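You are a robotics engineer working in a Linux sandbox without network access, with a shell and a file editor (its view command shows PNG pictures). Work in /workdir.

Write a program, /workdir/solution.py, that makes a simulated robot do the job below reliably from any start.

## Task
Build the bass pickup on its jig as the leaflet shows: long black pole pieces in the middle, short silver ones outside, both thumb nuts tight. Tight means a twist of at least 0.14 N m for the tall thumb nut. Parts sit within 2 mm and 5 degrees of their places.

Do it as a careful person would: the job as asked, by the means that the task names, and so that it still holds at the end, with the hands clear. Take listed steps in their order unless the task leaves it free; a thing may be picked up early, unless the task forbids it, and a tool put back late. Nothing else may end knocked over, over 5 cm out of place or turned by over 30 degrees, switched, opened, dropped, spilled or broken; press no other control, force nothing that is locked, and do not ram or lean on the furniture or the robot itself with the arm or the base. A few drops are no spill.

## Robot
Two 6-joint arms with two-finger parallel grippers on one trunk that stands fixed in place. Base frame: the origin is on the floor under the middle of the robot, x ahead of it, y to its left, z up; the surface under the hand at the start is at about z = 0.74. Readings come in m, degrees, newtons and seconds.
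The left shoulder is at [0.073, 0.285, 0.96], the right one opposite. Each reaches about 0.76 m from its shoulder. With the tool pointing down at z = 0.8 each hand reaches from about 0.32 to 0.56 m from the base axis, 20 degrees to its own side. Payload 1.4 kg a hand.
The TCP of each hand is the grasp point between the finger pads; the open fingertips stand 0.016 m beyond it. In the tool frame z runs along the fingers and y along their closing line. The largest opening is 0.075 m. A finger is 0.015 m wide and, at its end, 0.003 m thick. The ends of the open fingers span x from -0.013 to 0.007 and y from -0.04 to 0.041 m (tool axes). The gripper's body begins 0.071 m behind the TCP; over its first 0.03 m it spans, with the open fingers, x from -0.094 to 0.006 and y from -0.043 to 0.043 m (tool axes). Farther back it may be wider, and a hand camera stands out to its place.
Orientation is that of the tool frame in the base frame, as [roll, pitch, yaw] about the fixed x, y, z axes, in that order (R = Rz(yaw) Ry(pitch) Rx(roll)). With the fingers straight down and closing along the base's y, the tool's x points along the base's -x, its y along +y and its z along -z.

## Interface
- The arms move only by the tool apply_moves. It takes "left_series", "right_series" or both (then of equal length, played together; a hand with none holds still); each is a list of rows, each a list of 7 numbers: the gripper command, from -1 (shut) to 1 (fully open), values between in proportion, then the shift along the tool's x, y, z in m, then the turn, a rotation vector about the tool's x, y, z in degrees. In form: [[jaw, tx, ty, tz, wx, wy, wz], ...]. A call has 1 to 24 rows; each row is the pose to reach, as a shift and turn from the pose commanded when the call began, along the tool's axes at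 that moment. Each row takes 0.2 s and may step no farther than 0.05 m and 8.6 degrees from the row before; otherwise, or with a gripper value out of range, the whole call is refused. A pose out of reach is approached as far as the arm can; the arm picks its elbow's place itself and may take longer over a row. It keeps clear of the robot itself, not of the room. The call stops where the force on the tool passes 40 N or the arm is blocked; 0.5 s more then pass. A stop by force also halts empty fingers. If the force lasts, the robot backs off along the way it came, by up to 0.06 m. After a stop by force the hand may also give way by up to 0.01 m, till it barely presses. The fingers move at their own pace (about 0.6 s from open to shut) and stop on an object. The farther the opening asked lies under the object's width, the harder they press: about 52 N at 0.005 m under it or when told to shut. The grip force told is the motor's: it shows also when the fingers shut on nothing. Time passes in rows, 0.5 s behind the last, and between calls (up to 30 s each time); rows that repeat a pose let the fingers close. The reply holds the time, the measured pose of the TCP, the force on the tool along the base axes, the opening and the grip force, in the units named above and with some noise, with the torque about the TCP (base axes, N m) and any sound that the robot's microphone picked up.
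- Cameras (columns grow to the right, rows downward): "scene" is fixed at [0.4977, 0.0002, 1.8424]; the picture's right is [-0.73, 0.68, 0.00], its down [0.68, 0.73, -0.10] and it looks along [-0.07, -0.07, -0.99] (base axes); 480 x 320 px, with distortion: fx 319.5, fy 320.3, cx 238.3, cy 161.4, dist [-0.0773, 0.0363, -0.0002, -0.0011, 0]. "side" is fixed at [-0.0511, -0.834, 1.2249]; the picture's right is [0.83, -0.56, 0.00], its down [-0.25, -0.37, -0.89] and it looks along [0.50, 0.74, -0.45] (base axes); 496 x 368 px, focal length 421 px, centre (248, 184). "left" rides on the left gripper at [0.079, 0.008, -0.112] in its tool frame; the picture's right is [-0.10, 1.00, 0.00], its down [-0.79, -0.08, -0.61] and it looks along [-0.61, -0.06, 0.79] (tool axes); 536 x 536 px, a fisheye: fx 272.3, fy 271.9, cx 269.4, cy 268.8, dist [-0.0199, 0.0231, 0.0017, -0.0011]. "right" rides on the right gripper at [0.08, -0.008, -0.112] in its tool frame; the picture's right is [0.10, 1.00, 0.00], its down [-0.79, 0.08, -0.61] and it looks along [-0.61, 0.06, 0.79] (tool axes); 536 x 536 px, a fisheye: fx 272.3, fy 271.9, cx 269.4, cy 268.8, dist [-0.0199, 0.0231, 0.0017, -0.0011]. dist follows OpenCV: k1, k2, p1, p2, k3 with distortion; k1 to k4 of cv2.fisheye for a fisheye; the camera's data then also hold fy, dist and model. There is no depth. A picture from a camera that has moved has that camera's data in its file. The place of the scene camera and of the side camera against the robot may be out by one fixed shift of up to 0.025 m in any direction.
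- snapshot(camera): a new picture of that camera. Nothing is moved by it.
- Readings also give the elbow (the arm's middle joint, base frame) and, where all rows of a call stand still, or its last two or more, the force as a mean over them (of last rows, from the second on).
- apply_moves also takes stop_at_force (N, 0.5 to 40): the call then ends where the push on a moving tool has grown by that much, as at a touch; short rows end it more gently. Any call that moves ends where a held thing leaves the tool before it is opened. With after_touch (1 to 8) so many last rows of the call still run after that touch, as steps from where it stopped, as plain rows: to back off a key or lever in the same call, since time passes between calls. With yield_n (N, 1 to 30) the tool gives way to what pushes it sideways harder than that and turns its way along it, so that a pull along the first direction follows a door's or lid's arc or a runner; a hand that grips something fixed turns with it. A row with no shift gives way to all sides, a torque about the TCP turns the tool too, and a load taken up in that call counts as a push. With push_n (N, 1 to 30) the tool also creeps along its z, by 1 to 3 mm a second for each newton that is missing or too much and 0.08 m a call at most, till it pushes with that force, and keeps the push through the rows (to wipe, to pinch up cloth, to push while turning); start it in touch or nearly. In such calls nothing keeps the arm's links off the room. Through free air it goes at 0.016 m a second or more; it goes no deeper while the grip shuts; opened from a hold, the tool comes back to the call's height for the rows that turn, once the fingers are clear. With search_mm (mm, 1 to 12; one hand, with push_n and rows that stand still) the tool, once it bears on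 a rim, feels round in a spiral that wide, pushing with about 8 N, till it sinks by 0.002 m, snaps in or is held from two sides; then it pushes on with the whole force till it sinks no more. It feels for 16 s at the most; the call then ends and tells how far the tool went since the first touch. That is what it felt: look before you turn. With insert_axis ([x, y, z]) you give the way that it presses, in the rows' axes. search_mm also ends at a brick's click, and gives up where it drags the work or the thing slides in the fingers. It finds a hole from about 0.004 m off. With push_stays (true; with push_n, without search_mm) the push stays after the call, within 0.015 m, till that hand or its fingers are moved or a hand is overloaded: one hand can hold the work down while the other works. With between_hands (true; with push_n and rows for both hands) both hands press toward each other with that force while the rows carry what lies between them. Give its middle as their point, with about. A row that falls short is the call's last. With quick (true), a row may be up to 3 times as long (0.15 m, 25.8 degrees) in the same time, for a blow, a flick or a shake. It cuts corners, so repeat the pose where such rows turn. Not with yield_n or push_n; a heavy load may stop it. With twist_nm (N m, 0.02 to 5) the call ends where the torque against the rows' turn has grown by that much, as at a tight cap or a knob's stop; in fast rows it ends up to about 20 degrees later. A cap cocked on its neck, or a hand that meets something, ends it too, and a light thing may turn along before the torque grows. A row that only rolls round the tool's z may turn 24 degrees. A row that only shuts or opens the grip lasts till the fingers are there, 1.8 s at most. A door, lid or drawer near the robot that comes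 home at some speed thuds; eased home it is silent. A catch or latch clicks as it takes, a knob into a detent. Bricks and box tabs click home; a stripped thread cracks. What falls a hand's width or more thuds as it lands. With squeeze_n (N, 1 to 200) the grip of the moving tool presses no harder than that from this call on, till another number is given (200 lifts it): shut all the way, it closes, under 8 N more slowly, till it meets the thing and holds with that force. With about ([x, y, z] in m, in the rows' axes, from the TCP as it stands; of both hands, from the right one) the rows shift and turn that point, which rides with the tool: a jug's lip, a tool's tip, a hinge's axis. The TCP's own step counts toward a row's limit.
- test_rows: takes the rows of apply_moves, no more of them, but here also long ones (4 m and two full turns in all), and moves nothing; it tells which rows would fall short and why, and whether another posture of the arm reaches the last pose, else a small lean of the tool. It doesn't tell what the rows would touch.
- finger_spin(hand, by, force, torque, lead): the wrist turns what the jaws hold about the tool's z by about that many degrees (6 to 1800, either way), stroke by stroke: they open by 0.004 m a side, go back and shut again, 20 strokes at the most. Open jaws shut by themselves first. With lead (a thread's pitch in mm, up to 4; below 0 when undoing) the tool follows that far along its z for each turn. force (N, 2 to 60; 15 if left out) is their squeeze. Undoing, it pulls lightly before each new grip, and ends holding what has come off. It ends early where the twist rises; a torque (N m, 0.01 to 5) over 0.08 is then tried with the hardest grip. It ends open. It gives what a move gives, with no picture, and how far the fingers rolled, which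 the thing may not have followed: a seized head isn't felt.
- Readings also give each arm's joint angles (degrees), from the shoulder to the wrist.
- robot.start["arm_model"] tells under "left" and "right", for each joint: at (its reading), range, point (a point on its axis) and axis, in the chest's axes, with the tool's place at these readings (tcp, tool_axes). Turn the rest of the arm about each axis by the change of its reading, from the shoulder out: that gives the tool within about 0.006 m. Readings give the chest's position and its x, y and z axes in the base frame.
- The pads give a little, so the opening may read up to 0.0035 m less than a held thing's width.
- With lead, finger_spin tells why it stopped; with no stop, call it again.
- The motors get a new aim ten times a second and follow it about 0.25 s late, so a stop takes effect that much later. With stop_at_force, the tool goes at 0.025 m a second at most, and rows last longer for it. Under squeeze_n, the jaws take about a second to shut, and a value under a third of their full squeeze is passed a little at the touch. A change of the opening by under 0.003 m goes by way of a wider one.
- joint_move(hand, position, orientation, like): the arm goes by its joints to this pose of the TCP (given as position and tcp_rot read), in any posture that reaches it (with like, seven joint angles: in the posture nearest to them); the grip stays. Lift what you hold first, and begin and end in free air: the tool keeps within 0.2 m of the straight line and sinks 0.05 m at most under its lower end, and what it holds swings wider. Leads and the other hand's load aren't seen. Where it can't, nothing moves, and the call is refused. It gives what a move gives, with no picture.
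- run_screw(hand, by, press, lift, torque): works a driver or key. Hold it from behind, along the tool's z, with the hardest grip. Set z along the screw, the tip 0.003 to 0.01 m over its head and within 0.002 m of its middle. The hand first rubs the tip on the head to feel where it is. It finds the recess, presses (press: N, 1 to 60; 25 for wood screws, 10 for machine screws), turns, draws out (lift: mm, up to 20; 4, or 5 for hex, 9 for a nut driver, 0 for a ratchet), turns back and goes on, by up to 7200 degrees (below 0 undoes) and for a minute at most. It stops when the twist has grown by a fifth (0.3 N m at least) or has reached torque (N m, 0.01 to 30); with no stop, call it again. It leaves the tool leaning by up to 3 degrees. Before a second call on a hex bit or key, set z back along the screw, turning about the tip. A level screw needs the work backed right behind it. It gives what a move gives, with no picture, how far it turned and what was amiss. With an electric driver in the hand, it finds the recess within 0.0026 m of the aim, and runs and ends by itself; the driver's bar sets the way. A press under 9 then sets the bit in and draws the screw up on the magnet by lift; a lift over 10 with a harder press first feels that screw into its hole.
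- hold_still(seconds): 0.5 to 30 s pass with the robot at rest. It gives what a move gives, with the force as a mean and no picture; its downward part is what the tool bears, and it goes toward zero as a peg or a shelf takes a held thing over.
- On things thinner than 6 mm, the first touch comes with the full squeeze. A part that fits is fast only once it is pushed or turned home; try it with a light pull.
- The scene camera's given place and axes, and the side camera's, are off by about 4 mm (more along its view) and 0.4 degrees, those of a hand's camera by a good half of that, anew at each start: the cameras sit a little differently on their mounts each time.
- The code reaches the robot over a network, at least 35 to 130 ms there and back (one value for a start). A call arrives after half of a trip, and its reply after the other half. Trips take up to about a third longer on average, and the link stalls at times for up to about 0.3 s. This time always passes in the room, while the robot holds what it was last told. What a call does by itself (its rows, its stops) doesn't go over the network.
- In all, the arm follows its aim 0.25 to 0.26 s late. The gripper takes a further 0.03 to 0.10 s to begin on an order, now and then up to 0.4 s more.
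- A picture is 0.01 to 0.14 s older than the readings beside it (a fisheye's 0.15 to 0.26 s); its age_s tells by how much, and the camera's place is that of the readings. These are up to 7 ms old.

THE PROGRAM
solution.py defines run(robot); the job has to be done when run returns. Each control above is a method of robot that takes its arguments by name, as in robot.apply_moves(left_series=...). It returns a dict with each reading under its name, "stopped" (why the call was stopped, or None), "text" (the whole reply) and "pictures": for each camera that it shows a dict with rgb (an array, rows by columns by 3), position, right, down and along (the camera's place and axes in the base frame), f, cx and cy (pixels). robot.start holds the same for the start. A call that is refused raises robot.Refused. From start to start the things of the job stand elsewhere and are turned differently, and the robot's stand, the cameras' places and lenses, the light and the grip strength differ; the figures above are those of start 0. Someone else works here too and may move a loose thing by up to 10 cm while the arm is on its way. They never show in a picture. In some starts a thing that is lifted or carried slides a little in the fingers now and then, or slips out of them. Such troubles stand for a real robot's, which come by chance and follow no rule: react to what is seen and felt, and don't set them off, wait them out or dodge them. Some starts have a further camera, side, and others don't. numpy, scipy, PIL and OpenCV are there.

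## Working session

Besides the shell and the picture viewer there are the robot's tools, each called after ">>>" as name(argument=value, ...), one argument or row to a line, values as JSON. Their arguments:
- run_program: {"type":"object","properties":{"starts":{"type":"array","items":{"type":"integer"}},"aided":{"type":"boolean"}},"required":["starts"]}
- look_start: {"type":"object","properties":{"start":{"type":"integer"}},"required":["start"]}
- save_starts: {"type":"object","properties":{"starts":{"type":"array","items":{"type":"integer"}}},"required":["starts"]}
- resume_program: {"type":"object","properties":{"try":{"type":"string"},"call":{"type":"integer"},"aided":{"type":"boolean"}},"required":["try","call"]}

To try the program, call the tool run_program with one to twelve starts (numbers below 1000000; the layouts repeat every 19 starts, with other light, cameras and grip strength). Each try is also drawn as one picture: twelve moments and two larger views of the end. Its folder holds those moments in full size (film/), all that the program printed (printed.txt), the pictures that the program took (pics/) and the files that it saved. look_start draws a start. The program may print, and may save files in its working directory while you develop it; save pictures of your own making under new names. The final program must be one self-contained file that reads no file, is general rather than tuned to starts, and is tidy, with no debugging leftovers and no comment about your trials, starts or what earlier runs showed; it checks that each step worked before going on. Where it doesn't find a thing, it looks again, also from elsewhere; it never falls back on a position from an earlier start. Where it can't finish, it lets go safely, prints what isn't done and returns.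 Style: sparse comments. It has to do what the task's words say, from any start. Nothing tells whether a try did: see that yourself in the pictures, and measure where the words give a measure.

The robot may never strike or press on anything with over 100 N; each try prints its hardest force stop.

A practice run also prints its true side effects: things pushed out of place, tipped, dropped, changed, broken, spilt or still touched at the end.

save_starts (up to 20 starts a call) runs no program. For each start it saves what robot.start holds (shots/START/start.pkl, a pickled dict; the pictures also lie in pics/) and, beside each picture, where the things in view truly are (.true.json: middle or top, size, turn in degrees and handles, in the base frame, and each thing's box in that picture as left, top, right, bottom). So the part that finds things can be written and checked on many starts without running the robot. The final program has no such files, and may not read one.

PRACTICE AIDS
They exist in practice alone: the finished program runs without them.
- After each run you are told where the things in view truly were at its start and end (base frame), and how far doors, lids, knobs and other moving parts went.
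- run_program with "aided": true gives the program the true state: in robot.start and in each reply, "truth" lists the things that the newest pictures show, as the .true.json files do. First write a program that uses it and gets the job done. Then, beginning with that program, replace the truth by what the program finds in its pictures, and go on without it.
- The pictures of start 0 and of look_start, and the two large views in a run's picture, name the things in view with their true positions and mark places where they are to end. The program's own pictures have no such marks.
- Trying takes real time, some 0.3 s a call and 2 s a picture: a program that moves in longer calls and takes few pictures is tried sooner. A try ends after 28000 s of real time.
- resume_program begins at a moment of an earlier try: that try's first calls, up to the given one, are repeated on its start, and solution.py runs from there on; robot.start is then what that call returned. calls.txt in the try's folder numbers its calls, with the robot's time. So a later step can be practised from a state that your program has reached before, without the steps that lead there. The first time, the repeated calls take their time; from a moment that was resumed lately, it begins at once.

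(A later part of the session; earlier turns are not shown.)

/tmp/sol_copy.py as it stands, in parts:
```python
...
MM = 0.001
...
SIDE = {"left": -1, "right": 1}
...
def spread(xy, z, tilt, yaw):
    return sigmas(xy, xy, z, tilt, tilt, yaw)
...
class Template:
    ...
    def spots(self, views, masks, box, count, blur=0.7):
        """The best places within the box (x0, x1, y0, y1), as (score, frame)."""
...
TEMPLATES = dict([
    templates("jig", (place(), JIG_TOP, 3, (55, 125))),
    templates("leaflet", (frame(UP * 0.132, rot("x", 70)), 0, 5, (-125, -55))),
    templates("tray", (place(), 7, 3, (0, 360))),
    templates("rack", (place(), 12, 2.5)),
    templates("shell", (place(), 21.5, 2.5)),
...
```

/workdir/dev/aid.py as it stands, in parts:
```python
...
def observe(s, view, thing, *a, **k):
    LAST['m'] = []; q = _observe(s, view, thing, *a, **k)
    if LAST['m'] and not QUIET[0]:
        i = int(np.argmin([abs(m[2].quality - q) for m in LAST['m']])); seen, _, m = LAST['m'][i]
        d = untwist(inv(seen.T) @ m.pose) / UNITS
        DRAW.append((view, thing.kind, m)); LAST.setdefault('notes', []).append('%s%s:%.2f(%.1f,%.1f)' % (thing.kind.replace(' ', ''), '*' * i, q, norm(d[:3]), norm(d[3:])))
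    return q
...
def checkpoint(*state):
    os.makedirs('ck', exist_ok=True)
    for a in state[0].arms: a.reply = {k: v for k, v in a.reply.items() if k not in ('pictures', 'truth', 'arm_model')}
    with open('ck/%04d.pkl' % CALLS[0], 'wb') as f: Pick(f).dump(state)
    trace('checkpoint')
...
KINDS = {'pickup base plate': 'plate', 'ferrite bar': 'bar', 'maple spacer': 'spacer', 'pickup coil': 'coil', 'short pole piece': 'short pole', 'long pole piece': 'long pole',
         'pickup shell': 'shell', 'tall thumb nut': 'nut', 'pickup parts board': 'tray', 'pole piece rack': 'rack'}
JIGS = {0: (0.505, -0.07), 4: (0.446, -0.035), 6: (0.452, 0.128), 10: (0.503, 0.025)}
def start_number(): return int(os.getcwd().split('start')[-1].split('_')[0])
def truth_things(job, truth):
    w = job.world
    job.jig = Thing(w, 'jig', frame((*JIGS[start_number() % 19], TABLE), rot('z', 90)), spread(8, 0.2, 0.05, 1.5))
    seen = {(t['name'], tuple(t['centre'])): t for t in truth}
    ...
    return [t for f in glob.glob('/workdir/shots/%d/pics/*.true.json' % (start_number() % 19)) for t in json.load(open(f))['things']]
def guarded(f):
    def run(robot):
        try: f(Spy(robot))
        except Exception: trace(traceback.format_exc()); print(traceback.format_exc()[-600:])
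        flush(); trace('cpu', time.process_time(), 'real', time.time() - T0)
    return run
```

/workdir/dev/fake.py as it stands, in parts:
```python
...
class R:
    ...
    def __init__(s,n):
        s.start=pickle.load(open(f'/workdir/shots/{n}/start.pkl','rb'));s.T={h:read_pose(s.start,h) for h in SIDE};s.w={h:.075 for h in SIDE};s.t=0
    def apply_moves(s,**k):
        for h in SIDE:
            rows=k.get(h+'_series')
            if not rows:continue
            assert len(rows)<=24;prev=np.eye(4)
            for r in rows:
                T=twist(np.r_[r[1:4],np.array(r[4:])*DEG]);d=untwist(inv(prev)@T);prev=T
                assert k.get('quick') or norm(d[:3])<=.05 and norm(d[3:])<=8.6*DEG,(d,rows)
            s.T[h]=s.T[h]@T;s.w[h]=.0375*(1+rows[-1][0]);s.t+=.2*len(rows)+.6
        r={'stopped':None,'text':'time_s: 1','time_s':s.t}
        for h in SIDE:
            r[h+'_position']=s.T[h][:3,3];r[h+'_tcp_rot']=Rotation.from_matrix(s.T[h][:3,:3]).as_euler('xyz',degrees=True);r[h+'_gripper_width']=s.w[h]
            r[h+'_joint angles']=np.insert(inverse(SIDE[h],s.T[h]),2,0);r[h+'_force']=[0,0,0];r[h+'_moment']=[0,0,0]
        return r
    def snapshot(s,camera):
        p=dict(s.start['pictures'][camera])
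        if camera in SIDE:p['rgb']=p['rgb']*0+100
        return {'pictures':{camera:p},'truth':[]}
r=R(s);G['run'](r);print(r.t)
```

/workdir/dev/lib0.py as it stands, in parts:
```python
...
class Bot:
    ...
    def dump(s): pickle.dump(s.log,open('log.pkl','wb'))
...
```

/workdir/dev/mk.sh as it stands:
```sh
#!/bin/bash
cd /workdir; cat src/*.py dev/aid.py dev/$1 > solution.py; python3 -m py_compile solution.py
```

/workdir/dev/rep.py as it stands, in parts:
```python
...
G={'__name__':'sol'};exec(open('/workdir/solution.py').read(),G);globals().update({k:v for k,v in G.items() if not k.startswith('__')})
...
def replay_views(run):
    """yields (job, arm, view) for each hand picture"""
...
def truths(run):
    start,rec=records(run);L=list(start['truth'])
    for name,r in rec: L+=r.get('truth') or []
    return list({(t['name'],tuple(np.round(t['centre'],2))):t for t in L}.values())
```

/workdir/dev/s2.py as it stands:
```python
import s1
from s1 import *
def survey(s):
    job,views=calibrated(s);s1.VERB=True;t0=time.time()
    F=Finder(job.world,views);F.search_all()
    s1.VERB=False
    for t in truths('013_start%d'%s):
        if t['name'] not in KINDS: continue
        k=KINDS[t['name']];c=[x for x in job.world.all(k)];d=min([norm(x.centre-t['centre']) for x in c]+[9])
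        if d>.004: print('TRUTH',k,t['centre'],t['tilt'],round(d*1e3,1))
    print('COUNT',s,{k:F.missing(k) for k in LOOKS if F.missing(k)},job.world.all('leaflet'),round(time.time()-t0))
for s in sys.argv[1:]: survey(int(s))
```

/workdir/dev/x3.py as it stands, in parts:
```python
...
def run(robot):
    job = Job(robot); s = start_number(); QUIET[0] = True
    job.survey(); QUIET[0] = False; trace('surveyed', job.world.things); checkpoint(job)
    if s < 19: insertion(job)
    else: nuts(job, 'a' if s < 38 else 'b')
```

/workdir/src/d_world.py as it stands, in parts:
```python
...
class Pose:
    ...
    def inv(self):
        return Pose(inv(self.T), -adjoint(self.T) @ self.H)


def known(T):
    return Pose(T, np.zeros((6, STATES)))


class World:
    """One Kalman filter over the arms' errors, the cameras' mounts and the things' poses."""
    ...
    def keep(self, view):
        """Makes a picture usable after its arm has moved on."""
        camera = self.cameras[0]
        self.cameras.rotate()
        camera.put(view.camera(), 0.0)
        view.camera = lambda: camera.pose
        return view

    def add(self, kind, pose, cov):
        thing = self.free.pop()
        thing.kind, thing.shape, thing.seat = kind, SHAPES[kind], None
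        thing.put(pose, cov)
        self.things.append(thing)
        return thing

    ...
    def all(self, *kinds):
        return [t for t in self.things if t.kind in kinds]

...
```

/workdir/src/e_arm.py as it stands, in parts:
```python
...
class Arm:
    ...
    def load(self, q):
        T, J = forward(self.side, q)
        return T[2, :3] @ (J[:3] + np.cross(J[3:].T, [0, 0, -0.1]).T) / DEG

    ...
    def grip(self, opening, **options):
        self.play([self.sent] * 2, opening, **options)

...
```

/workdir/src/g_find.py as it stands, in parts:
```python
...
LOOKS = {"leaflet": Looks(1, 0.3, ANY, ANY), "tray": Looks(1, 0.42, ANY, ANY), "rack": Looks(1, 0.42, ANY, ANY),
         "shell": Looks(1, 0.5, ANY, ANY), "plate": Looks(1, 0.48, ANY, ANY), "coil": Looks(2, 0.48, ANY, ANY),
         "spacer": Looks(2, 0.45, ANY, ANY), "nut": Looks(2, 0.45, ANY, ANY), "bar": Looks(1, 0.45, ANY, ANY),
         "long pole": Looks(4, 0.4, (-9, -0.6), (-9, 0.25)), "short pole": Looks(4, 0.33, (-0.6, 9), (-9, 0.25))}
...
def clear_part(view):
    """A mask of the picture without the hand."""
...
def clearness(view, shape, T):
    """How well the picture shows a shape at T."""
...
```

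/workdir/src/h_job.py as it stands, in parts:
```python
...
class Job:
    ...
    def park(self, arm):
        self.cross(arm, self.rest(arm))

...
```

```bash
cd /workdir/dev; cat > lay.py <<'E'
from rep import *
L={}
for s in range(19):
    tt=[t for f in glob.glob('/workdir/shots/%d/pics/*.true.json'%s) for t in json.load(open(f))['things']]
    if glob.glob('/workdir/runs/013_start%d'%s): tt+=truths('013_start%d'%s)
    tt=list({(t['name'],tuple(np.round(t['centre'],2))):t for t in tt}.values())
    L[s]=tt
    c=collections.Counter(KINDS.get(t['name'],t['name']) for t in tt)
    print(s,{k:LOOKS[k].count-c[k] for k in LOOKS if c[k]!=LOOKS[k].count and k!='leaflet'},[(t['name'][:9],t['centre'],t['yaw']) for t in tt if t['name'] not in KINDS])
pickle.dump(L,open('layouts.pkl','wb'))
E
python3 lay.py; grep -h "jig(" /tmp/sa.txt /tmp/sb.txt | cut -c1-40; grep -il jig ../runs/011_start6/* | head
```

```text
0 {'tray': 1, 'rack': 1, 'nut': 1} []
1 {'tray': 1, 'rack': 1} []
2 {} [('leaflet', [0.83, 0.053, 0.873], -99.0)]
3 {'tray': 1} []
4 {'short pole': 3} []
5 {} [('leaflet', [0.773, 0.035, 0.873], -88.0)]
6 {'tray': 1, 'rack': 1, 'nut': 1} []
7 {'tray': 1, 'rack': 1, 'nut': 1} []
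8 {'tray': 1, 'rack': 1, 'nut': 1} []
9 {'tray': 1, 'rack': 1} []
10 {'tray': 1, 'rack': 1, 'nut': 1} []
11 {'tray': 1, 'rack': 1, 'nut': 1} []
12 {'tray': 1, 'rack': 1, 'nut': 1} []
13 {'tray': 1, 'rack': 1, 'nut': 1} []
14 {'tray': 1, 'rack': 1, 'nut': 1} []
15 {'tray': 1, 'rack': 1, 'nut': 1} []
16 {'tray': 1, 'rack': 1, 'nut': 1} []
17 {'tray': 1, 'rack': 1, 'nut': 1} []
18 {'tray': 1, 'rack': 1, 'nut': 1} []
0 jig(500,-80,-0.0,90,0.0) [-0.61  0.39 
1 jig(448,-30,-0.0,90,0.0) [ 0.2   0.37 
2 jig(499,-30,-0.1,90,0.0) [-0.37  0.82 
3 jig(550,120,-0.0,90,0.0) [-0.84  0.54 
5 jig(450,-30,-0.0,90,0.0) [ 0.27  0.51 
7 jig(450,120,-0.1,90,0.0) [ 0.23  0.98 
8 jig(550,-30,-0.1,90,0.0) [-0.02  0.77 
9 jig(501,70,-0.1,90,0.0) [-0.06  0.87 -
10 jig(500,20,-0.1,90,0.0) [-0.36  0.57 
15 jig(449,20,-0.1,90,0.0) [-0.07  0.61 
16 jig(449,19,-0.0,90,0.0) [-0.14  0.86 
17 jig(449,-79,-0.0,90,0.0) [-0.    0.51
../runs/011_start6/dbg.txt
../runs/011_start6/solution.pygrep: ../runs/011_start6/ck: Is a directory
grep: ../runs/011_start6/film: Is a directory
grep: ../runs/011_start6/ov: Is a directory
grep: ../runs/011_start6/pics: Is a directory
```

```bash
cd /workdir/dev; mkdir -p lay; cat > s1.py <<'E'
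from rep import *
import rep
QUIET[0]=True
G['trace']=lambda *a:print(*[round(float(x),2) if isinstance(x,float) else x for x in a]) if VERB else None
VERB=False
def calibrated(s):
    views=[];first=set()
    for job,arm,view in replay_views('013_start%d'%s):
        w=job.world;guess=None
        if arm.name not in first:
            sc,T=TEMPLATES['jig'][0].spots([view],[clear_part(view)],(.33,.67,-.22,.27),1,1.5)[0]
            if not w.things: job.jig=w.add('jig',known(T),spread(40,.3,.05,8))
            guess=inv(view.camera().T)@T;first.add(arm.name)
        if clearness(view,job.jig.shape,job.jig.T)>.12: w.observe(view,job.jig,guess=guess,least=.45)
        views.append(w.keep(view))
    return job,views
E
sed -i "s|    s1.VERB=False|    s1.VERB=False;pickle.dump([(t.kind,t.T) for t in job.world.things],open('lay/%d.pkl'%s,'wb'))|" s2.py
python3 - <<'E'
s=open('fake.py').read()
s=s.replace("r=R(s);G['run'](r)","""def survey(job):
    for kind,T in pickle.load(open('/workdir/dev/lay/%d.pkl'%(s%19),'rb')): job.world.add(kind,known(T),spread(.1,.1,.1,.1))
    job.jig=job.world.all('jig')[0]
    for arm in job.arms: job.park(arm)
Job.survey=survey;World.observe=lambda *a,**k:0.7
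_attach=Job.attach
def attach(job,arm,thing,grip): r.w[arm.name]=r.hold[arm.name]=arm.width=grip.style.width*MM;_attach(job,arm,thing,grip)
Job.attach=attach
r=R(s);r.hold={h:0 for h in SIDE};G['run'](r)""")
s=s.replace("shots/{n}/","shots/{n%19}/")
s=s.replace("s.w[h]=.0375*(1+rows[-1][0]);","w=.0375*(1+rows[-1][0]);s.hold[h]*=w<s.hold[h];s.w[h]=max(w,s.hold[h]);")
s=s.replace("    def snapshot(","    def finger_spin(s,**k): return s.apply_moves()\n    def snapshot(")
open('fake.py','w').write(s)
E
(python3 s2.py 1 | grep COUNT & python3 s2.py 15 | grep COUNT; wait)
for s in 1 20 39; do python3 fake.py $s; grep -v hover /tmp/fake_start$s/dbg.txt | cut -c1-150 | awk 'NR<8 || /way|WAY|Error|cpu/'; done
```

```text
COUNT 15 {'short pole': 1} [leaflet(752,42,130.0,-87,70.4)] 45
COUNT 1 {} [leaflet(709,-106,134.8,-93,68.9)] 47
248.6
   2 surveyed [jig(449,-30,0.8,90,0.1), leaflet(709,-106,134.8,-93,68.9), tray(466,169,-0.1,90,0.3), rack(449,-231,-0.2,88,0.2), shell(250,-179,0.3,42
   2 checkpoint
   2 way plate(417,370,-0.1,77,0.1) <left w59 p15 y0 o73 c0.00> <left w59 p15 y180 o64 c0.44>
  15 width 59.0
  24 TAP plate land [ 0.08 -0.1  -0.    0.    0.  ] read -11.7 seen [ -2.81  -3.36 -11.75  -1.01   0.86   0.01] F [0, 0, 0]
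  31 TAP plate land [ 0.45  0.07 -0.    0.   -0.  ] read -11.8 seen [ -2.44  -3.19 -11.75  -1.01   0.86   0.01] F [0, 0, 0]
  38 TAP plate land [ 0.14 -0.2  -0.    0.   -0.07] read -11.7 seen [ -2.75  -3.47 -11.75  -1.02   0.86  -0.06] F [0, 0, 0]
  64 way spacer(402,202,14.2,90,0.3) <left w8 p20 y180 o22 c0.00> <left w8 p20 y0 o13 c0.17>
 103 way spacer(403,136,14.0,90,0.3) <left w48 p5 y270 o62 c0.00> <left w48 p5 y270 o53 c0.16>
 142 way bar(651,277,-0.2,136,0.1) <left w21 p35 y180 o35 c0.09> <left w21 p35 y0 o26 c0.11>
 174 way coil(528,327,0.1,132,0.1) <left w21 p10 y180 o35 c0.00> <left w21 p10 y0 o26 c0.03>
 213 NO WAY coil
 213 cpu 5.37 real 4.46
64.0
   2 surveyed [jig(449,-30,0.8,90,0.1), leaflet(709,-106,134.8,-93,68.9), tray(466,169,-0.1,90,0.3), rack(449,-231,-0.2,88,0.2), shell(250,-179,0.3,42
   2 checkpoint
   2 way nut(533,-316,-0.1,0,0.1) <right w20 p0 y90 o34 c0.00> <right w20 p0 y30 o25 c0.00>
  14 width 20.0
  22 TAP nut land [ 0. -0. -0. -0.  0.] read -10.6 seen [ -4.53  -0.39 -10.6   -0.1    1.39  -0.01] F [0, 0, 0]
  24 SPIN 0.7 [ 0.   0.  14.8  0.   0.   0. ] M [0, 0, 0] F [0, 0, 0] w 20.0 [] t 29.0
  26 SPIN 0.7 [ 0.   0.  14.8  0.   0.   0. ] M [0, 0, 0] F [0, 0, 0] w 20.0 [] t 29.0
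  40 way nut(447,-340,-0.1,0,0.0) <right w20 p0 y270 o34 c0.00> <right w20 p0 y210 o25 c0.05>
  79 cpu 2.47 real 1.43
802.1999999999992
   2 surveyed [jig(449,-30,0.8,90,0.1), leaflet(709,-106,134.8,-93,68.9), tray(466,169,-0.1,90,0.3), rack(449,-231,-0.2,88,0.2), shell(250,-179,0.3,42
   2 checkpoint
   2 way nut(533,-316,-0.1,0,0.1) <right w20 p12 y0 o34 c0.00> <right w20 p12 y300 o25 c0.00>
  14 width 20.0
  22 TAP nut land [-0. -0. -0.  0. -0.] read -10.6 seen [ -4.52   0.08 -10.62   0.04   1.39  -0.01] F [0, 0, 0]
  23 stroke 0 lag [ 0.   -0.    0.    0.01 -0.01 -0.  ] dz 7.7 M [0, 0, 0] off [ 2.03 -0.8   2.58]
  27 STROKE 0.7 [ 0.   0.  14.8  0.   0.   0. ] M [0, 0, 0] F [0, 0, 0] w 34.0 [] t 36.6
 186 way nut(447,-340,-0.1,0,0.0) <right w20 p12 y0 o34 c0.00> <right w20 p12 y315 o25 c0.04>
 370 cpu 12.44 real 12.17
```

```bash
cd /workdir/dev; python3 - <<'E'
s=open('aid.py').read()
i=s.index('JIGS =');j=s.index('def guarded')
s=s[:i]+'''def start_number(): return int(os.getcwd().split('start')[-1].split('_')[0])
def keep_layout(job):
    if 'fake' not in os.getcwd(): pickle.dump([(t.kind, t.T) for t in job.world.things], open('layout.pkl', 'wb'))
'''+s[j:]
open('aid.py','w').write(s)
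s=open('x3.py').read()
s=s.replace("checkpoint(job)\n","checkpoint(job); keep_layout(job)\n")
open('x3.py','w').write(s)
E
./mk.sh x3.py; python3 fake.py 15;  grep -v hover /tmp/fake_start15/dbg.txt | cut -c1-150 | awk '/way|WAY|Error|cpu/'
```

```text
559.8000000000008
   2 way plate(568,421,-0.2,55,0.1) <left w59 p15 y0 o73 c0.00> <left w59 p15 y180 o64 c0.44>
  63 way spacer(492,240,13.8,110,0.3) <left w48 p10 y270 o62 c0.00> <left w48 p10 y270 o53 c0.17>
 102 way spacer(514,179,13.8,110,0.4) <left w48 p5 y270 o62 c0.00> <left w48 p5 y270 o53 c0.16>
 141 way bar(312,45,-0.2,130,0.0) <left w21 p5 y180 o35 c0.00> <left w21 p5 y0 o26 c0.11>
 173 way coil(382,211,0.0,33,0.1) <left w21 p5 y0 o35 c0.00> <left w21 p5 y0 o26 c0.03>
 212 way coil(423,392,0.2,124,0.1) <left w21 p10 y180 o35 c0.00> <left w21 p10 y0 o26 c0.03>
 251 way long pole(340,-109,5.3,68,0.5) <left w10 p5 y330 o24 c0.00> <left w10 p5 y345 o14 c0.04>
 276 way long pole(320,-69,5.1,68,0.6) <left w10 p5 y315 o24 c0.00> <left w10 p5 y315 o14 c0.04>
 301 way long pole(297,-124,5.4,68,0.3) <left w10 p5 y135 o24 c0.00> <left w10 p5 y315 o14 c0.04>
 326 way long pole(362,-53,5.1,68,3.0) <left w10 p5 y330 o24 c0.00> <left w10 p5 y315 o14 c0.06>
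 353 way short pole(308,-96,5.3,68,0.2) <left w10 p5 y150 o24 c0.00> <left w10 p5 y120 o14 c0.49>
 379 way short pole(351,-81,5.2,68,0.4) <left w10 p5 y330 o24 c0.00> <left w10 p5 y330 o14 c0.49>
 405 way short pole(331,-41,5.1,68,0.5) <left w10 p5 y285 o24 c0.00> <left w10 p5 y330 o14 c0.49>
 430 NO WAY short pole
 430 way shell(586,-97,0.3,34,0.2) <right w59 p25 y0 o73 c0.00> <right w59 p25 y180 o64 c0.00>
 478 cpu 17.12 real 16.26
```

>>> run_program(
  starts=[6,15,9,13,7,20,25,39,41],
  aided=true,
)

```text
start 6: the program ran to its end; ended at 42 s after 22 calls; force stops 0; side effects: none; picture: runs/014_start6/film.png
truly, at the start (base frame, m): pickup base plate middle [0.337, 0.252, 0.749], turned -39.0 degrees; ferrite bar middle [0.351, 0.084, 0.743], turned 75.0 degrees; maple spacer middle [0.451, 0.329, 0.757], turned 6.0 degrees; pickup coil middle [0.516, 0.427, 0.746], turned 151.0 degrees; maple spacer middle [0.457, 0.264, 0.757], turned 6.0 degrees; pickup coil middle [0.643, 0.476, 0.746], turned 22.0 degrees; short pole piece middle [0.309, -0.024, 0.757], turned -89.0 degrees; long pole piece middle [0.309, -0.054, 0.759], turned -89.0 degrees; long pole piece middle [0.311, -0.114, 0.759], turned -89.0 degrees; short pole piece middle [0.31, -0.084, 0.757], turned -89.0 degrees; short pole piece middle [0.343, -0.053, 0.757], turned -89.0 degrees; long pole piece middle [0.343, -0.023, 0.759], turned -89.0 degrees; long pole piece middle [0.344, -0.083, 0.759], turned -89.0 degrees; short pole piece middle [0.345, -0.113, 0.757], turned -89.0 degrees; pickup shell middle [0.537, -0.174, 0.751], turned -122.0 degrees; tall thumb nut middle [0.291, -0.205, 0.754], turned -128.0 degrees
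truly, at the end (base frame, m): pickup base plate middle [0.337, 0.252, 0.749], turned -39.0 degrees; ferrite bar middle [0.351, 0.084, 0.743], turned 75.0 degrees; maple spacer middle [0.451, 0.329, 0.757], turned 6.0 degrees; pickup coil middle [0.516, 0.427, 0.746], turned 151.0 degrees; maple spacer middle [0.457, 0.264, 0.757], turned 6.0 degrees; pickup coil middle [0.643, 0.476, 0.746], turned 22.0 degrees; short pole piece middle [0.309, -0.024, 0.757], turned -89.0 degrees; long pole piece middle [0.309, -0.054, 0.759], turned -89.0 degrees; long pole piece middle [0.311, -0.114, 0.759], turned -89.0 degrees; short pole piece middle [0.31, -0.084, 0.757], turned -89.0 degrees; short pole piece middle [0.343, -0.053, 0.757], turned -89.0 degrees; long pole piece middle [0.343, -0.023, 0.759], turned -89.0 degrees; long pole piece middle [0.344, -0.083, 0.759], turned -89.0 degrees; short pole piece middle [0.345, -0.113, 0.757], turned -89.0 degrees; pickup shell middle [0.537, -0.174, 0.751], turned -122.0 degrees; tall thumb nut middle [0.291, -0.205, 0.754], turned -128.0 degrees
e 908, in go
    self.play([*rows[:-1], goals[-1], lead, lead, goals[-1]], opening)
    ~~~~~~~~~^^^^^^^^^^^^^^^^^^^^^^^^^^^^^^^^^^^^^^^^^^^^^^^^^^^^^^^^^
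  File "solution.py", line 879, in play
    reply = self.robot.apply_moves(**{self.name + "_series": series}, **options)
  File "solution.py", line 1521, in call
    r = f(**k); CALLS[0] += 1
           ~~~~~~~~~~~~^^
Refused: row 18 steps farther than a row can; nothing moved

start 15: the program ran to its end; ended at 107 s after 45 calls; force stops 0; side effects: none; picture: runs/014_start15/film.png
truly, at the start (base frame, m): pickup base plate middle [0.569, 0.419, 0.749], turned -125.0 degrees; ferrite bar middle [0.311, 0.045, 0.743], turned 129.0 degrees; maple spacer middle [0.492, 0.238, 0.757], turned 20.0 degrees; pickup coil middle [0.382, 0.21, 0.746], turned 33.0 degrees; maple spacer middle [0.514, 0.177, 0.757], turned 20.0 degrees; pickup coil middle [0.424, 0.391, 0.746], turned 124.0 degrees; short pole piece middle [0.33, -0.041, 0.757], turned -112.0 degrees; long pole piece middle [0.318, -0.069, 0.759], turned -112.0 degrees; long pole piece middle [0.295, -0.124, 0.759], turned -112.0 degrees; short pole piece middle [0.307, -0.097, 0.757], turned -112.0 degrees; short pole piece middle [0.35, -0.082, 0.757], turned -112.0 degrees; long pole piece middle [0.361, -0.054, 0.759], turned -112.0 degrees; long pole piece middle [0.338, -0.11, 0.759], turned -112.0 degrees; short pole piece middle [0.306, -0.165, 0.745], turned -20.0 degrees; pickup shell middle [0.585, -0.098, 0.751], turned -146.0 degrees; tall thumb nut middle [0.474, -0.314, 0.754], turned 66.0 degrees
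truly, at the end (base frame, m): pickup base plate middle [0.576, 0.414, 0.749], turned -126.0 degrees; ferrite bar middle [0.311, 0.045, 0.743], turned 129.0 degrees; maple spacer middle [0.492, 0.238, 0.757], turned 20.0 degrees; pickup coil middle [0.382, 0.21, 0.746], turned 33.0 degrees; maple spacer middle [0.514, 0.177, 0.757], turned 20.0 degrees; pickup coil middle [0.424, 0.391, 0.746], turned 124.0 degrees; short pole piece middle [0.33, -0.041, 0.757], turned -112.0 degrees; long pole piece middle [0.318, -0.069, 0.759], turned -112.0 degrees; long pole piece middle [0.295, -0.124, 0.759], turned -112.0 degrees; short pole piece middle [0.307, -0.097, 0.757], turned -112.0 degrees; short pole piece middle [0.35, -0.082, 0.757], turned -112.0 degrees; long pole piece middle [0.361, -0.054, 0.759], turned -112.0 degrees; long pole piece middle [0.338, -0.11, 0.759], turned -112.0 degrees; short pole piece middle [0.306, -0.165, 0.745], turned -20.0 degrees; pickup shell middle [0.585, -0.098, 0.751], turned -146.0 degrees; tall thumb nut middle [0.474, -0.314, 0.754], turned 66.0 degrees

start 9: the program ran to its end; ended at 42 s after 22 calls; force stops 0; side effects: none; picture: runs/014_start9/film.png
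truly, at the start (base frame, m): pickup base plate middle [0.459, 0.443, 0.749], turned -77.0 degrees; ferrite bar middle [0.426, 0.195, 0.743], turned 7.0 degrees; maple spacer middle [0.508, 0.281, 0.757], turned 11.0 degrees; pickup coil middle [0.324, 0.416, 0.746], turned -94.0 degrees; maple spacer middle [0.521, 0.217, 0.757], turned 11.0 degrees; pickup coil middle [0.366, 0.093, 0.746], turned -148.0 degrees; short pole piece middle [0.366, -0.023, 0.757], turned -103.0 degrees; long pole piece middle [0.359, -0.052, 0.759], turned -103.0 degrees; long pole piece middle [0.525, -0.196, 0.754], turned 33.0 degrees; short pole piece middle [0.352, -0.081, 0.757], turned -103.0 degrees; short pole piece middle [0.392, -0.06, 0.757], turned -103.0 degrees; long pole piece middle [0.399, -0.03, 0.759], turned -103.0 degrees; long pole piece middle [0.385, -0.089, 0.759], turned -103.0 degrees; short pole piece middle [0.379, -0.118, 0.757], turned -103.0 degrees; pickup shell middle [0.612, -0.053, 0.751], turned 69.0 degrees; tall thumb nut middle [0.346, -0.222, 0.754], turned -65.0 degrees
truly, at the end (base frame, m): pickup base plate middle [0.459, 0.443, 0.749], turned -77.0 degrees; ferrite bar middle [0.426, 0.195, 0.743], turned 7.0 degrees; maple spacer middle [0.508, 0.281, 0.757], turned 11.0 degrees; pickup coil middle [0.324, 0.416, 0.746], turned -94.0 degrees; maple spacer middle [0.521, 0.217, 0.757], turned 11.0 degrees; pickup coil middle [0.366, 0.093, 0.746], turned -148.0 degrees; short pole piece middle [0.366, -0.023, 0.757], turned -103.0 degrees; long pole piece middle [0.359, -0.052, 0.759], turned -103.0 degrees; short pole piece middle [0.352, -0.081, 0.757], turned -103.0 degrees; short pole piece middle [0.392, -0.06, 0.757],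 turned -103.0 degrees; long pole piece middle [0.399, -0.03, 0.759], turned -103.0 degrees; long pole piece middle [0.385, -0.089, 0.759], turned -103.0 degrees; short pole piece middle [0.379, -0.118, 0.757], turned -103.0 degrees; pickup shell middle [0.612, -0.053, 0.751], turned 69.0 degrees; tall thumb nut middle [0.346, -0.222, 0.754], turned -65.0 degrees; tall thumb nut middle [0.538, -0.233, 0.754], turned 77.0 degrees
e 908, in go
    self.play([*rows[:-1], goals[-1], lead, lead, goals[-1]], opening)
    ~~~~~~~~~^^^^^^^^^^^^^^^^^^^^^^^^^^^^^^^^^^^^^^^^^^^^^^^^^^^^^^^^^
  File "solution.py", line 879, in play
    reply = self.robot.apply_moves(**{self.name + "_series": series}, **options)
  File "solution.py", line 1521, in call
    r = f(**k); CALLS[0] += 1
           ~~~~~~~~~~~~^^
Refused: row 18 steps farther than a row can; nothing moved

start 13: the program ran to its end; ended at 380 s after 219 calls; force stops 0; side effects: none; picture: runs/014_start13/film.png
truly, at the start (base frame, m): pickup base plate middle [0.408, 0.235, 0.749], turned -95.0 degrees; ferrite bar middle [0.616, -0.017, 0.743], turned -9.0 degrees; maple spacer middle [0.515, 0.309, 0.757], turned 0.0 degrees; pickup coil middle [0.653, 0.389, 0.746], turned 156.0 degrees; maple spacer middle [0.515, 0.244, 0.757], turned 0.0 degrees; pickup coil middle [0.382, 0.476, 0.746], turned -47.0 degrees; short pole piece middle [0.414, -0.134, 0.757], turned -62.0 degrees; long pole piece middle [0.428, -0.16, 0.759], turned -62.0 degrees; long pole piece middle [0.457, -0.213, 0.759], turned -62.0 degrees; short pole piece middle [0.443, -0.187, 0.757], turned -62.0 degrees; short pole piece middle [0.458, -0.144, 0.757], turned -62.0 degrees; long pole piece middle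 [0.444, -0.118, 0.759], turned -62.0 degrees; long pole piece middle [0.473, -0.17, 0.759], turned -62.0 degrees; short pole piece middle [0.487, -0.197, 0.757], turned -62.0 degrees; pickup shell middle [0.461, -0.321, 0.751], turned 158.0 degrees; tall thumb nut middle [0.364, -0.227, 0.754], turned -53.0 degrees
truly, at the end (base frame, m): pickup base plate middle [0.5, 0.07, 0.769], turned -90.0 degrees; ferrite bar middle [0.616, -0.017, 0.743], turned -9.0 degrees; maple spacer middle [0.502, 0.115, 0.765], turned -89.0 degrees; pickup coil middle [0.653, 0.389, 0.746], turned 156.0 degrees; maple spacer middle [0.499, 0.03, 0.765], turned 90.0 degrees; pickup coil middle [0.382, 0.476, 0.746], turned -47.0 degrees; short pole piece middle [0.414, -0.134, 0.757], turned -62.0 degrees; long pole piece middle [0.428, -0.16, 0.759], turned -62.0 degrees; long pole piece middle [0.457, -0.213, 0.759], turned -62.0 degrees; short pole piece middle [0.443, -0.187, 0.757], turned -62.0 degrees; short pole piece middle [0.458, -0.144, 0.757], turned -62.0 degrees; long pole piece middle [0.444, -0.118, 0.759], turned -62.0 degrees; long pole piece middle [0.473, -0.17, 0.759], turned -62.0 degrees; short pole piece middle [0.487, -0.197, 0.757], turned -62.0 degrees; pickup shell middle [0.461, -0.321, 0.751], turned 158.0 degrees; tall thumb nut middle [0.364, -0.227, 0.754], turned -53.0 degrees

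start 7: the program ran to its end; ended at 43 s after 22 calls; force stops 0; side effects: none; picture: runs/014_start7/film.png
truly, at the start (base frame, m): pickup base plate middle [0.587, 0.491, 0.749], turned -24.0 degrees; ferrite bar middle [0.316, 0.37, 0.743], turned -7.0 degrees; maple spacer middle [0.433, 0.351, 0.757], turned 2.0 degrees; pickup coil middle [0.212, 0.325, 0.746], turned -7.0 degrees; maple spacer middle [0.436, 0.286, 0.757], turned 2.0 degrees; pickup coil middle [0.718, 0.471, 0.746], turned 9.0 degrees; short pole piece middle [0.328, 0.056, 0.757], turned -84.0 degrees; long pole piece middle [0.331, 0.026, 0.759], turned -84.0 degrees; long pole piece middle [0.338, -0.034, 0.759], turned -84.0 degrees; short pole piece middle [0.335, -0.004, 0.757], turned -84.0 degrees; short pole piece middle [0.365, 0.03, 0.757], turned -84.0 degrees; long pole piece middle [0.362, 0.06, 0.759], turned -84.0 degrees; long pole piece middle [0.369, 0.0, 0.759], turned -84.0 degrees; short pole piece middle [0.372, -0.03, 0.757], turned -84.0 degrees; pickup shell middle [0.348, -0.206, 0.751], turned -92.0 degrees; tall thumb nut middle [0.415, -0.268, 0.754], turned 121.0 degrees
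truly, at the end (base frame, m): pickup base plate middle [0.587, 0.491, 0.749], turned -24.0 degrees; ferrite bar middle [0.316, 0.37, 0.743], turned -7.0 degrees; maple spacer middle [0.433, 0.351, 0.757], turned 2.0 degrees; pickup coil middle [0.212, 0.325, 0.746], turned -7.0 degrees; maple spacer middle [0.436, 0.286, 0.757], turned 2.0 degrees; pickup coil middle [0.718, 0.471, 0.746], turned 9.0 degrees; short pole piece middle [0.328, 0.056, 0.757], turned -84.0 degrees; long pole piece middle [0.331, 0.026, 0.759], turned -84.0 degrees; long pole piece middle [0.338, -0.034, 0.759], turned -84.0 degrees; short pole piece middle [0.335, -0.004, 0.757], turned -84.0 degrees; short pole piece middle [0.365, 0.03, 0.757], turned -84.0 degrees; long pole piece middle [0.362, 0.06, 0.759], turned -84.0 degrees; long pole piece middle [0.369, 0.0, 0.759], turned -84.0 degrees; short pole piece middle [0.372, -0.03, 0.757], turned -84.0 degrees; pickup shell middle [0.348, -0.206, 0.751], turned -92.0 degrees; tall thumb nut middle [0.415, -0.268, 0.754], turned 121.0 degrees
e 908, in go
    self.play([*rows[:-1], goals[-1], lead, lead, goals[-1]], opening)
    ~~~~~~~~~^^^^^^^^^^^^^^^^^^^^^^^^^^^^^^^^^^^^^^^^^^^^^^^^^^^^^^^^^
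  File "solution.py", line 879, in play
    reply = self.robot.apply_moves(**{self.name + "_series": series}, **options)
  File "solution.py", line 1521, in call
    r = f(**k); CALLS[0] += 1
           ~~~~~~~~~~~~^^
Refused: row 18 steps farther than a row can; nothing moved

start 20: the program ran to its end; ended at 708 s after 117 calls; force stops 0; side effects: none; picture: runs/014_start20/film.png
truly, at the start (base frame, m): pickup base plate middle [0.419, 0.369, 0.749], turned -103.0 degrees; ferrite bar middle [0.653, 0.276, 0.743], turned 135.0 degrees; maple spacer middle [0.404, 0.201, 0.757], turned 0.0 degrees; pickup coil middle [0.53, 0.326, 0.746], turned -48.0 degrees; maple spacer middle [0.404, 0.136, 0.757], turned 0.0 degrees; pickup coil middle [0.573, 0.041, 0.746], turned 85.0 degrees; short pole piece middle [0.434, -0.185, 0.757], turned -92.0 degrees; long pole piece middle [0.433, -0.215, 0.759], turned -92.0 degrees; long pole piece middle [0.431, -0.275, 0.759], turned -92.0 degrees; short pole piece middle [0.432, -0.245, 0.757], turned -92.0 degrees; short pole piece middle [0.467, -0.216, 0.757], turned -92.0 degrees; long pole piece middle [0.468, -0.186, 0.759], turned -92.0 degrees; long pole piece middle [0.466, -0.246, 0.759], turned -92.0 degrees; short pole piece middle [0.465, -0.276, 0.757], turned -92.0 degrees; pickup shell middle [0.251, -0.178, 0.751], turned -138.0 degrees; tall thumb nut middle [0.533, -0.316, 0.754], turned -18.0 degrees
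truly, at the end (base frame, m): pickup base plate middle [0.419, 0.369, 0.749], turned -103.0 degrees; ferrite bar middle [0.653, 0.276, 0.743], turned 135.0 degrees; maple spacer middle [0.404, 0.201, 0.757], turned 0.0 degrees; pickup coil middle [0.53, 0.326, 0.746], turned -48.0 degrees; maple spacer middle [0.404, 0.136, 0.757], turned 0.0 degrees; pickup coil middle [0.573, 0.041, 0.746], turned 85.0 degrees; short pole piece middle [0.434, -0.185, 0.757], turned -92.0 degrees; long pole piece middle [0.433, -0.215, 0.759], turned -92.0 degrees; long pole piece middle [0.431, -0.275, 0.759], turned -92.0 degrees; short pole piece middle [0.432, -0.245, 0.757], turned -92.0 degrees; short pole piece middle [0.467, -0.216, 0.757], turned -92.0 degrees; long pole piece middle [0.468, -0.186, 0.759], turned -92.0 degrees; long pole piece middle [0.466, -0.246, 0.759], turned -92.0 degrees; short pole piece middle [0.465, -0.276, 0.757], turned -92.0 degrees; pickup shell middle [0.251, -0.178, 0.751], turned -138.0 degrees; tall thumb nut middle [0.45, -0.09, 0.78], turned 13.0 degrees

start 25: the program ran to its end; ended at 42 s after 22 calls; force stops 0; side effects: none; picture: runs/014_start25/film.png
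truly, at the start (base frame, m): pickup base plate middle [0.337, 0.252, 0.749], turned -39.0 degrees; ferrite bar middle [0.351, 0.084, 0.743], turned 75.0 degrees; maple spacer middle [0.451, 0.329, 0.757], turned 6.0 degrees; pickup coil middle [0.516, 0.427, 0.746], turned 151.0 degrees; maple spacer middle [0.457, 0.264, 0.757], turned 6.0 degrees; pickup coil middle [0.643, 0.476, 0.746], turned 22.0 degrees; short pole piece middle [0.309, -0.024, 0.757], turned -89.0 degrees; long pole piece middle [0.309, -0.054, 0.759], turned -89.0 degrees; long pole piece middle [0.311, -0.114, 0.759], turned -89.0 degrees; short pole piece middle [0.31, -0.084, 0.757], turned -89.0 degrees; short pole piece middle [0.343, -0.053, 0.757], turned -89.0 degrees; long pole piece middle [0.343, -0.023, 0.759], turned -89.0 degrees; long pole piece middle [0.344, -0.083, 0.759], turned -89.0 degrees; short pole piece middle [0.345, -0.113, 0.757], turned -89.0 degrees; pickup shell middle [0.537, -0.174, 0.751], turned -122.0 degrees; tall thumb nut middle [0.291, -0.205, 0.754], turned -128.0 degrees
truly, at the end (base frame, m): pickup base plate middle [0.337, 0.252, 0.749], turned -39.0 degrees; ferrite bar middle [0.351, 0.084, 0.743], turned 75.0 degrees; maple spacer middle [0.451, 0.329, 0.757], turned 6.0 degrees; pickup coil middle [0.516, 0.427, 0.746], turned 151.0 degrees; maple spacer middle [0.457, 0.264, 0.757], turned 6.0 degrees; pickup coil middle [0.643, 0.476, 0.746], turned 22.0 degrees; short pole piece middle [0.309, -0.024, 0.757], turned -89.0 degrees; long pole piece middle [0.309, -0.054, 0.759], turned -89.0 degrees; long pole piece middle [0.311, -0.114, 0.759], turned -89.0 degrees; short pole piece middle [0.31, -0.084, 0.757], turned -89.0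 degrees; short pole piece middle [0.343, -0.053, 0.757], turned -89.0 degrees; long pole piece middle [0.343, -0.023, 0.759], turned -89.0 degrees; long pole piece middle [0.344, -0.083, 0.759], turned -89.0 degrees; short pole piece middle [0.345, -0.113, 0.757], turned -89.0 degrees; pickup shell middle [0.537, -0.174, 0.751], turned -122.0 degrees; tall thumb nut middle [0.291, -0.205, 0.754], turned -128.0 degrees
e 908, in go
    self.play([*rows[:-1], goals[-1], lead, lead, goals[-1]], opening)
    ~~~~~~~~~^^^^^^^^^^^^^^^^^^^^^^^^^^^^^^^^^^^^^^^^^^^^^^^^^^^^^^^^^
  File "solution.py", line 879, in play
    reply = self.robot.apply_moves(**{self.name + "_series": series}, **options)
  File "solution.py", line 1521, in call
    r = f(**k); CALLS[0] += 1
           ~~~~~~~~~~~~^^
Refused: row 19 steps farther than a row can; nothing moved

start 39: the program ran to its end; ended at 380 s after 159 calls; force stops 0; side effects: pu nut is still touched; picture: runs/014_start39/film.png
truly, at the start (base frame, m): pickup base plate middle [0.419, 0.369, 0.749], turned -103.0 degrees; ferrite bar middle [0.653, 0.276, 0.743], turned 135.0 degrees; maple spacer middle [0.404, 0.201, 0.757], turned 0.0 degrees; pickup coil middle [0.53, 0.326, 0.746], turned -48.0 degrees; maple spacer middle [0.404, 0.136, 0.757], turned 0.0 degrees; pickup coil middle [0.573, 0.041, 0.746], turned 85.0 degrees; short pole piece middle [0.434, -0.185, 0.757], turned -92.0 degrees; long pole piece middle [0.433, -0.215, 0.759], turned -92.0 degrees; long pole piece middle [0.431, -0.275, 0.759], turned -92.0 degrees; short pole piece middle [0.432, -0.245, 0.757], turned -92.0 degrees; short pole piece middle [0.467, -0.216, 0.757], turned -92.0 degrees; long pole piece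 middle [0.468, -0.186, 0.759], turned -92.0 degrees; long pole piece middle [0.466, -0.246, 0.759], turned -92.0 degrees; short pole piece middle [0.465, -0.276, 0.757], turned -92.0 degrees; pickup shell middle [0.251, -0.178, 0.751], turned -138.0 degrees; tall thumb nut middle [0.533, -0.316, 0.754], turned -18.0 degrees
truly, at the end (base frame, m): pickup base plate middle [0.419, 0.369, 0.749], turned -103.0 degrees; ferrite bar middle [0.653, 0.276, 0.743], turned 135.0 degrees; maple spacer middle [0.404, 0.201, 0.757], turned 0.0 degrees; pickup coil middle [0.53, 0.326, 0.746], turned -48.0 degrees; maple spacer middle [0.404, 0.136, 0.757], turned 0.0 degrees; pickup coil middle [0.573, 0.041, 0.746], turned 85.0 degrees; short pole piece middle [0.434, -0.185, 0.757], turned -92.0 degrees; long pole piece middle [0.433, -0.215, 0.759], turned -92.0 degrees; long pole piece middle [0.431, -0.275, 0.759], turned -92.0 degrees; short pole piece middle [0.432, -0.245, 0.757], turned -92.0 degrees; short pole piece middle [0.467, -0.216, 0.757], turned -92.0 degrees; long pole piece middle [0.468, -0.186, 0.759], turned -92.0 degrees; long pole piece middle [0.466, -0.246, 0.759], turned -92.0 degrees; short pole piece middle [0.465, -0.276, 0.757], turned -92.0 degrees; pickup shell middle [0.251, -0.178, 0.751], turned -138.0 degrees; tall thumb nut middle [0.45, -0.09, 0.78], turned 13.0 degrees
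 "solution.py", line 1580, in run
    try: f(Spy(robot))
         ~^^^^^^^^^^^^
  File "solution.py", line 1709, in run
    else: nuts(job, 'a' if s < 38 else 'b')
          ~~~~^^^^^^^^^^^^^^^^^^^^^^^^^^^^^
  File "solution.py", line 1695, in nuts
    z0 = arm.T[2, 3]; arm.play([*arm.steps(list(rows)), rows[-1], rows[-1]])
                      ~~~~~~~~^^^^^^^^^^^^^^^^^^^^^^^^^^^^^^^^^^^^^^^^^^^^^^
  File "solution.py", line 884, in play
    raise Stuck(reply["stopped"])
<run_path>.Stuck: stopped in row 18 (right hand): the held thing left the tool; the commanded pose is now the measured one

start 41: the program ran to its end; ended at 42 s after 22 calls; force stops 0; side effects: none; picture: runs/014_start41/film.png
truly, at the start (base frame, m): pickup base plate middle [0.433, 0.447, 0.749], turned 55.0 degrees; ferrite bar middle [0.566, 0.537, 0.743], turned -127.0 degrees; maple spacer middle [0.537, 0.405, 0.757], turned -2.0 degrees; pickup coil middle [0.416, 0.12, 0.746], turned -8.0 degrees; maple spacer middle [0.535, 0.34, 0.757], turned -2.0 degrees; pickup coil middle [0.662, 0.195, 0.746], turned 62.0 degrees; short pole piece middle [0.425, -0.005, 0.757], turned -70.0 degrees; long pole piece middle [0.435, -0.033, 0.759], turned -70.0 degrees; long pole piece middle [0.456, -0.089, 0.759], turned -70.0 degrees; short pole piece middle [0.446, -0.061, 0.757], turned -70.0 degrees; short pole piece middle [0.467, -0.021, 0.757], turned -70.0 degrees; long pole piece middle [0.457, 0.007, 0.759], turned -70.0 degrees; long pole piece middle [0.477, -0.049, 0.759], turned -70.0 degrees; short pole piece middle [0.488, -0.078, 0.757], turned -70.0 degrees; pickup shell middle [0.641, 0.03, 0.751], turned 93.0 degrees; tall thumb nut middle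 [0.509, -0.225, 0.754], turned -174.0 degrees
truly, at the end (base frame, m): pickup base plate middle [0.433, 0.447, 0.749], turned 55.0 degrees; ferrite bar middle [0.566, 0.537, 0.743], turned -127.0 degrees; maple spacer middle [0.537, 0.405, 0.757], turned -2.0 degrees; pickup coil middle [0.416, 0.12, 0.746], turned -8.0 degrees; maple spacer middle [0.535, 0.34, 0.757], turned -2.0 degrees; pickup coil middle [0.662, 0.195, 0.746], turned 62.0 degrees; short pole piece middle [0.425, -0.005, 0.757], turned -70.0 degrees; long pole piece middle [0.435, -0.033, 0.759], turned -70.0 degrees; short pole piece middle [0.446, -0.061, 0.757], turned -70.0 degrees; short pole piece middle [0.467, -0.021, 0.757], turned -70.0 degrees; long pole piece middle [0.457, 0.007, 0.759], turned -70.0 degrees; long pole piece middle [0.477, -0.049, 0.759], turned -70.0 degrees; short pole piece middle [0.488, -0.078, 0.757], turned -70.0 degrees; pickup shell middle [0.641, 0.03, 0.751], turned 93.0 degrees; tall thumb nut middle [0.509, -0.225, 0.754], turned -174.0 degrees; tall thumb nut middle [0.613, -0.168, 0.754], turned 105.0 degrees
e 908, in go
    self.play([*rows[:-1], goals[-1], lead, lead, goals[-1]], opening)
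    ~~~~~~~~~^^^^^^^^^^^^^^^^^^^^^^^^^^^^^^^^^^^^^^^^^^^^^^^^^^^^^^^^^
  File "solution.py", line 879, in play
    reply = self.robot.apply_moves(**{self.name + "_series": series}, **options)
  File "solution.py", line 1521, in call
    r = f(**k); CALLS[0] += 1
           ~~~~~~~~~~~~^^
Refused: row 19 steps farther than a row can; nothing moved
```

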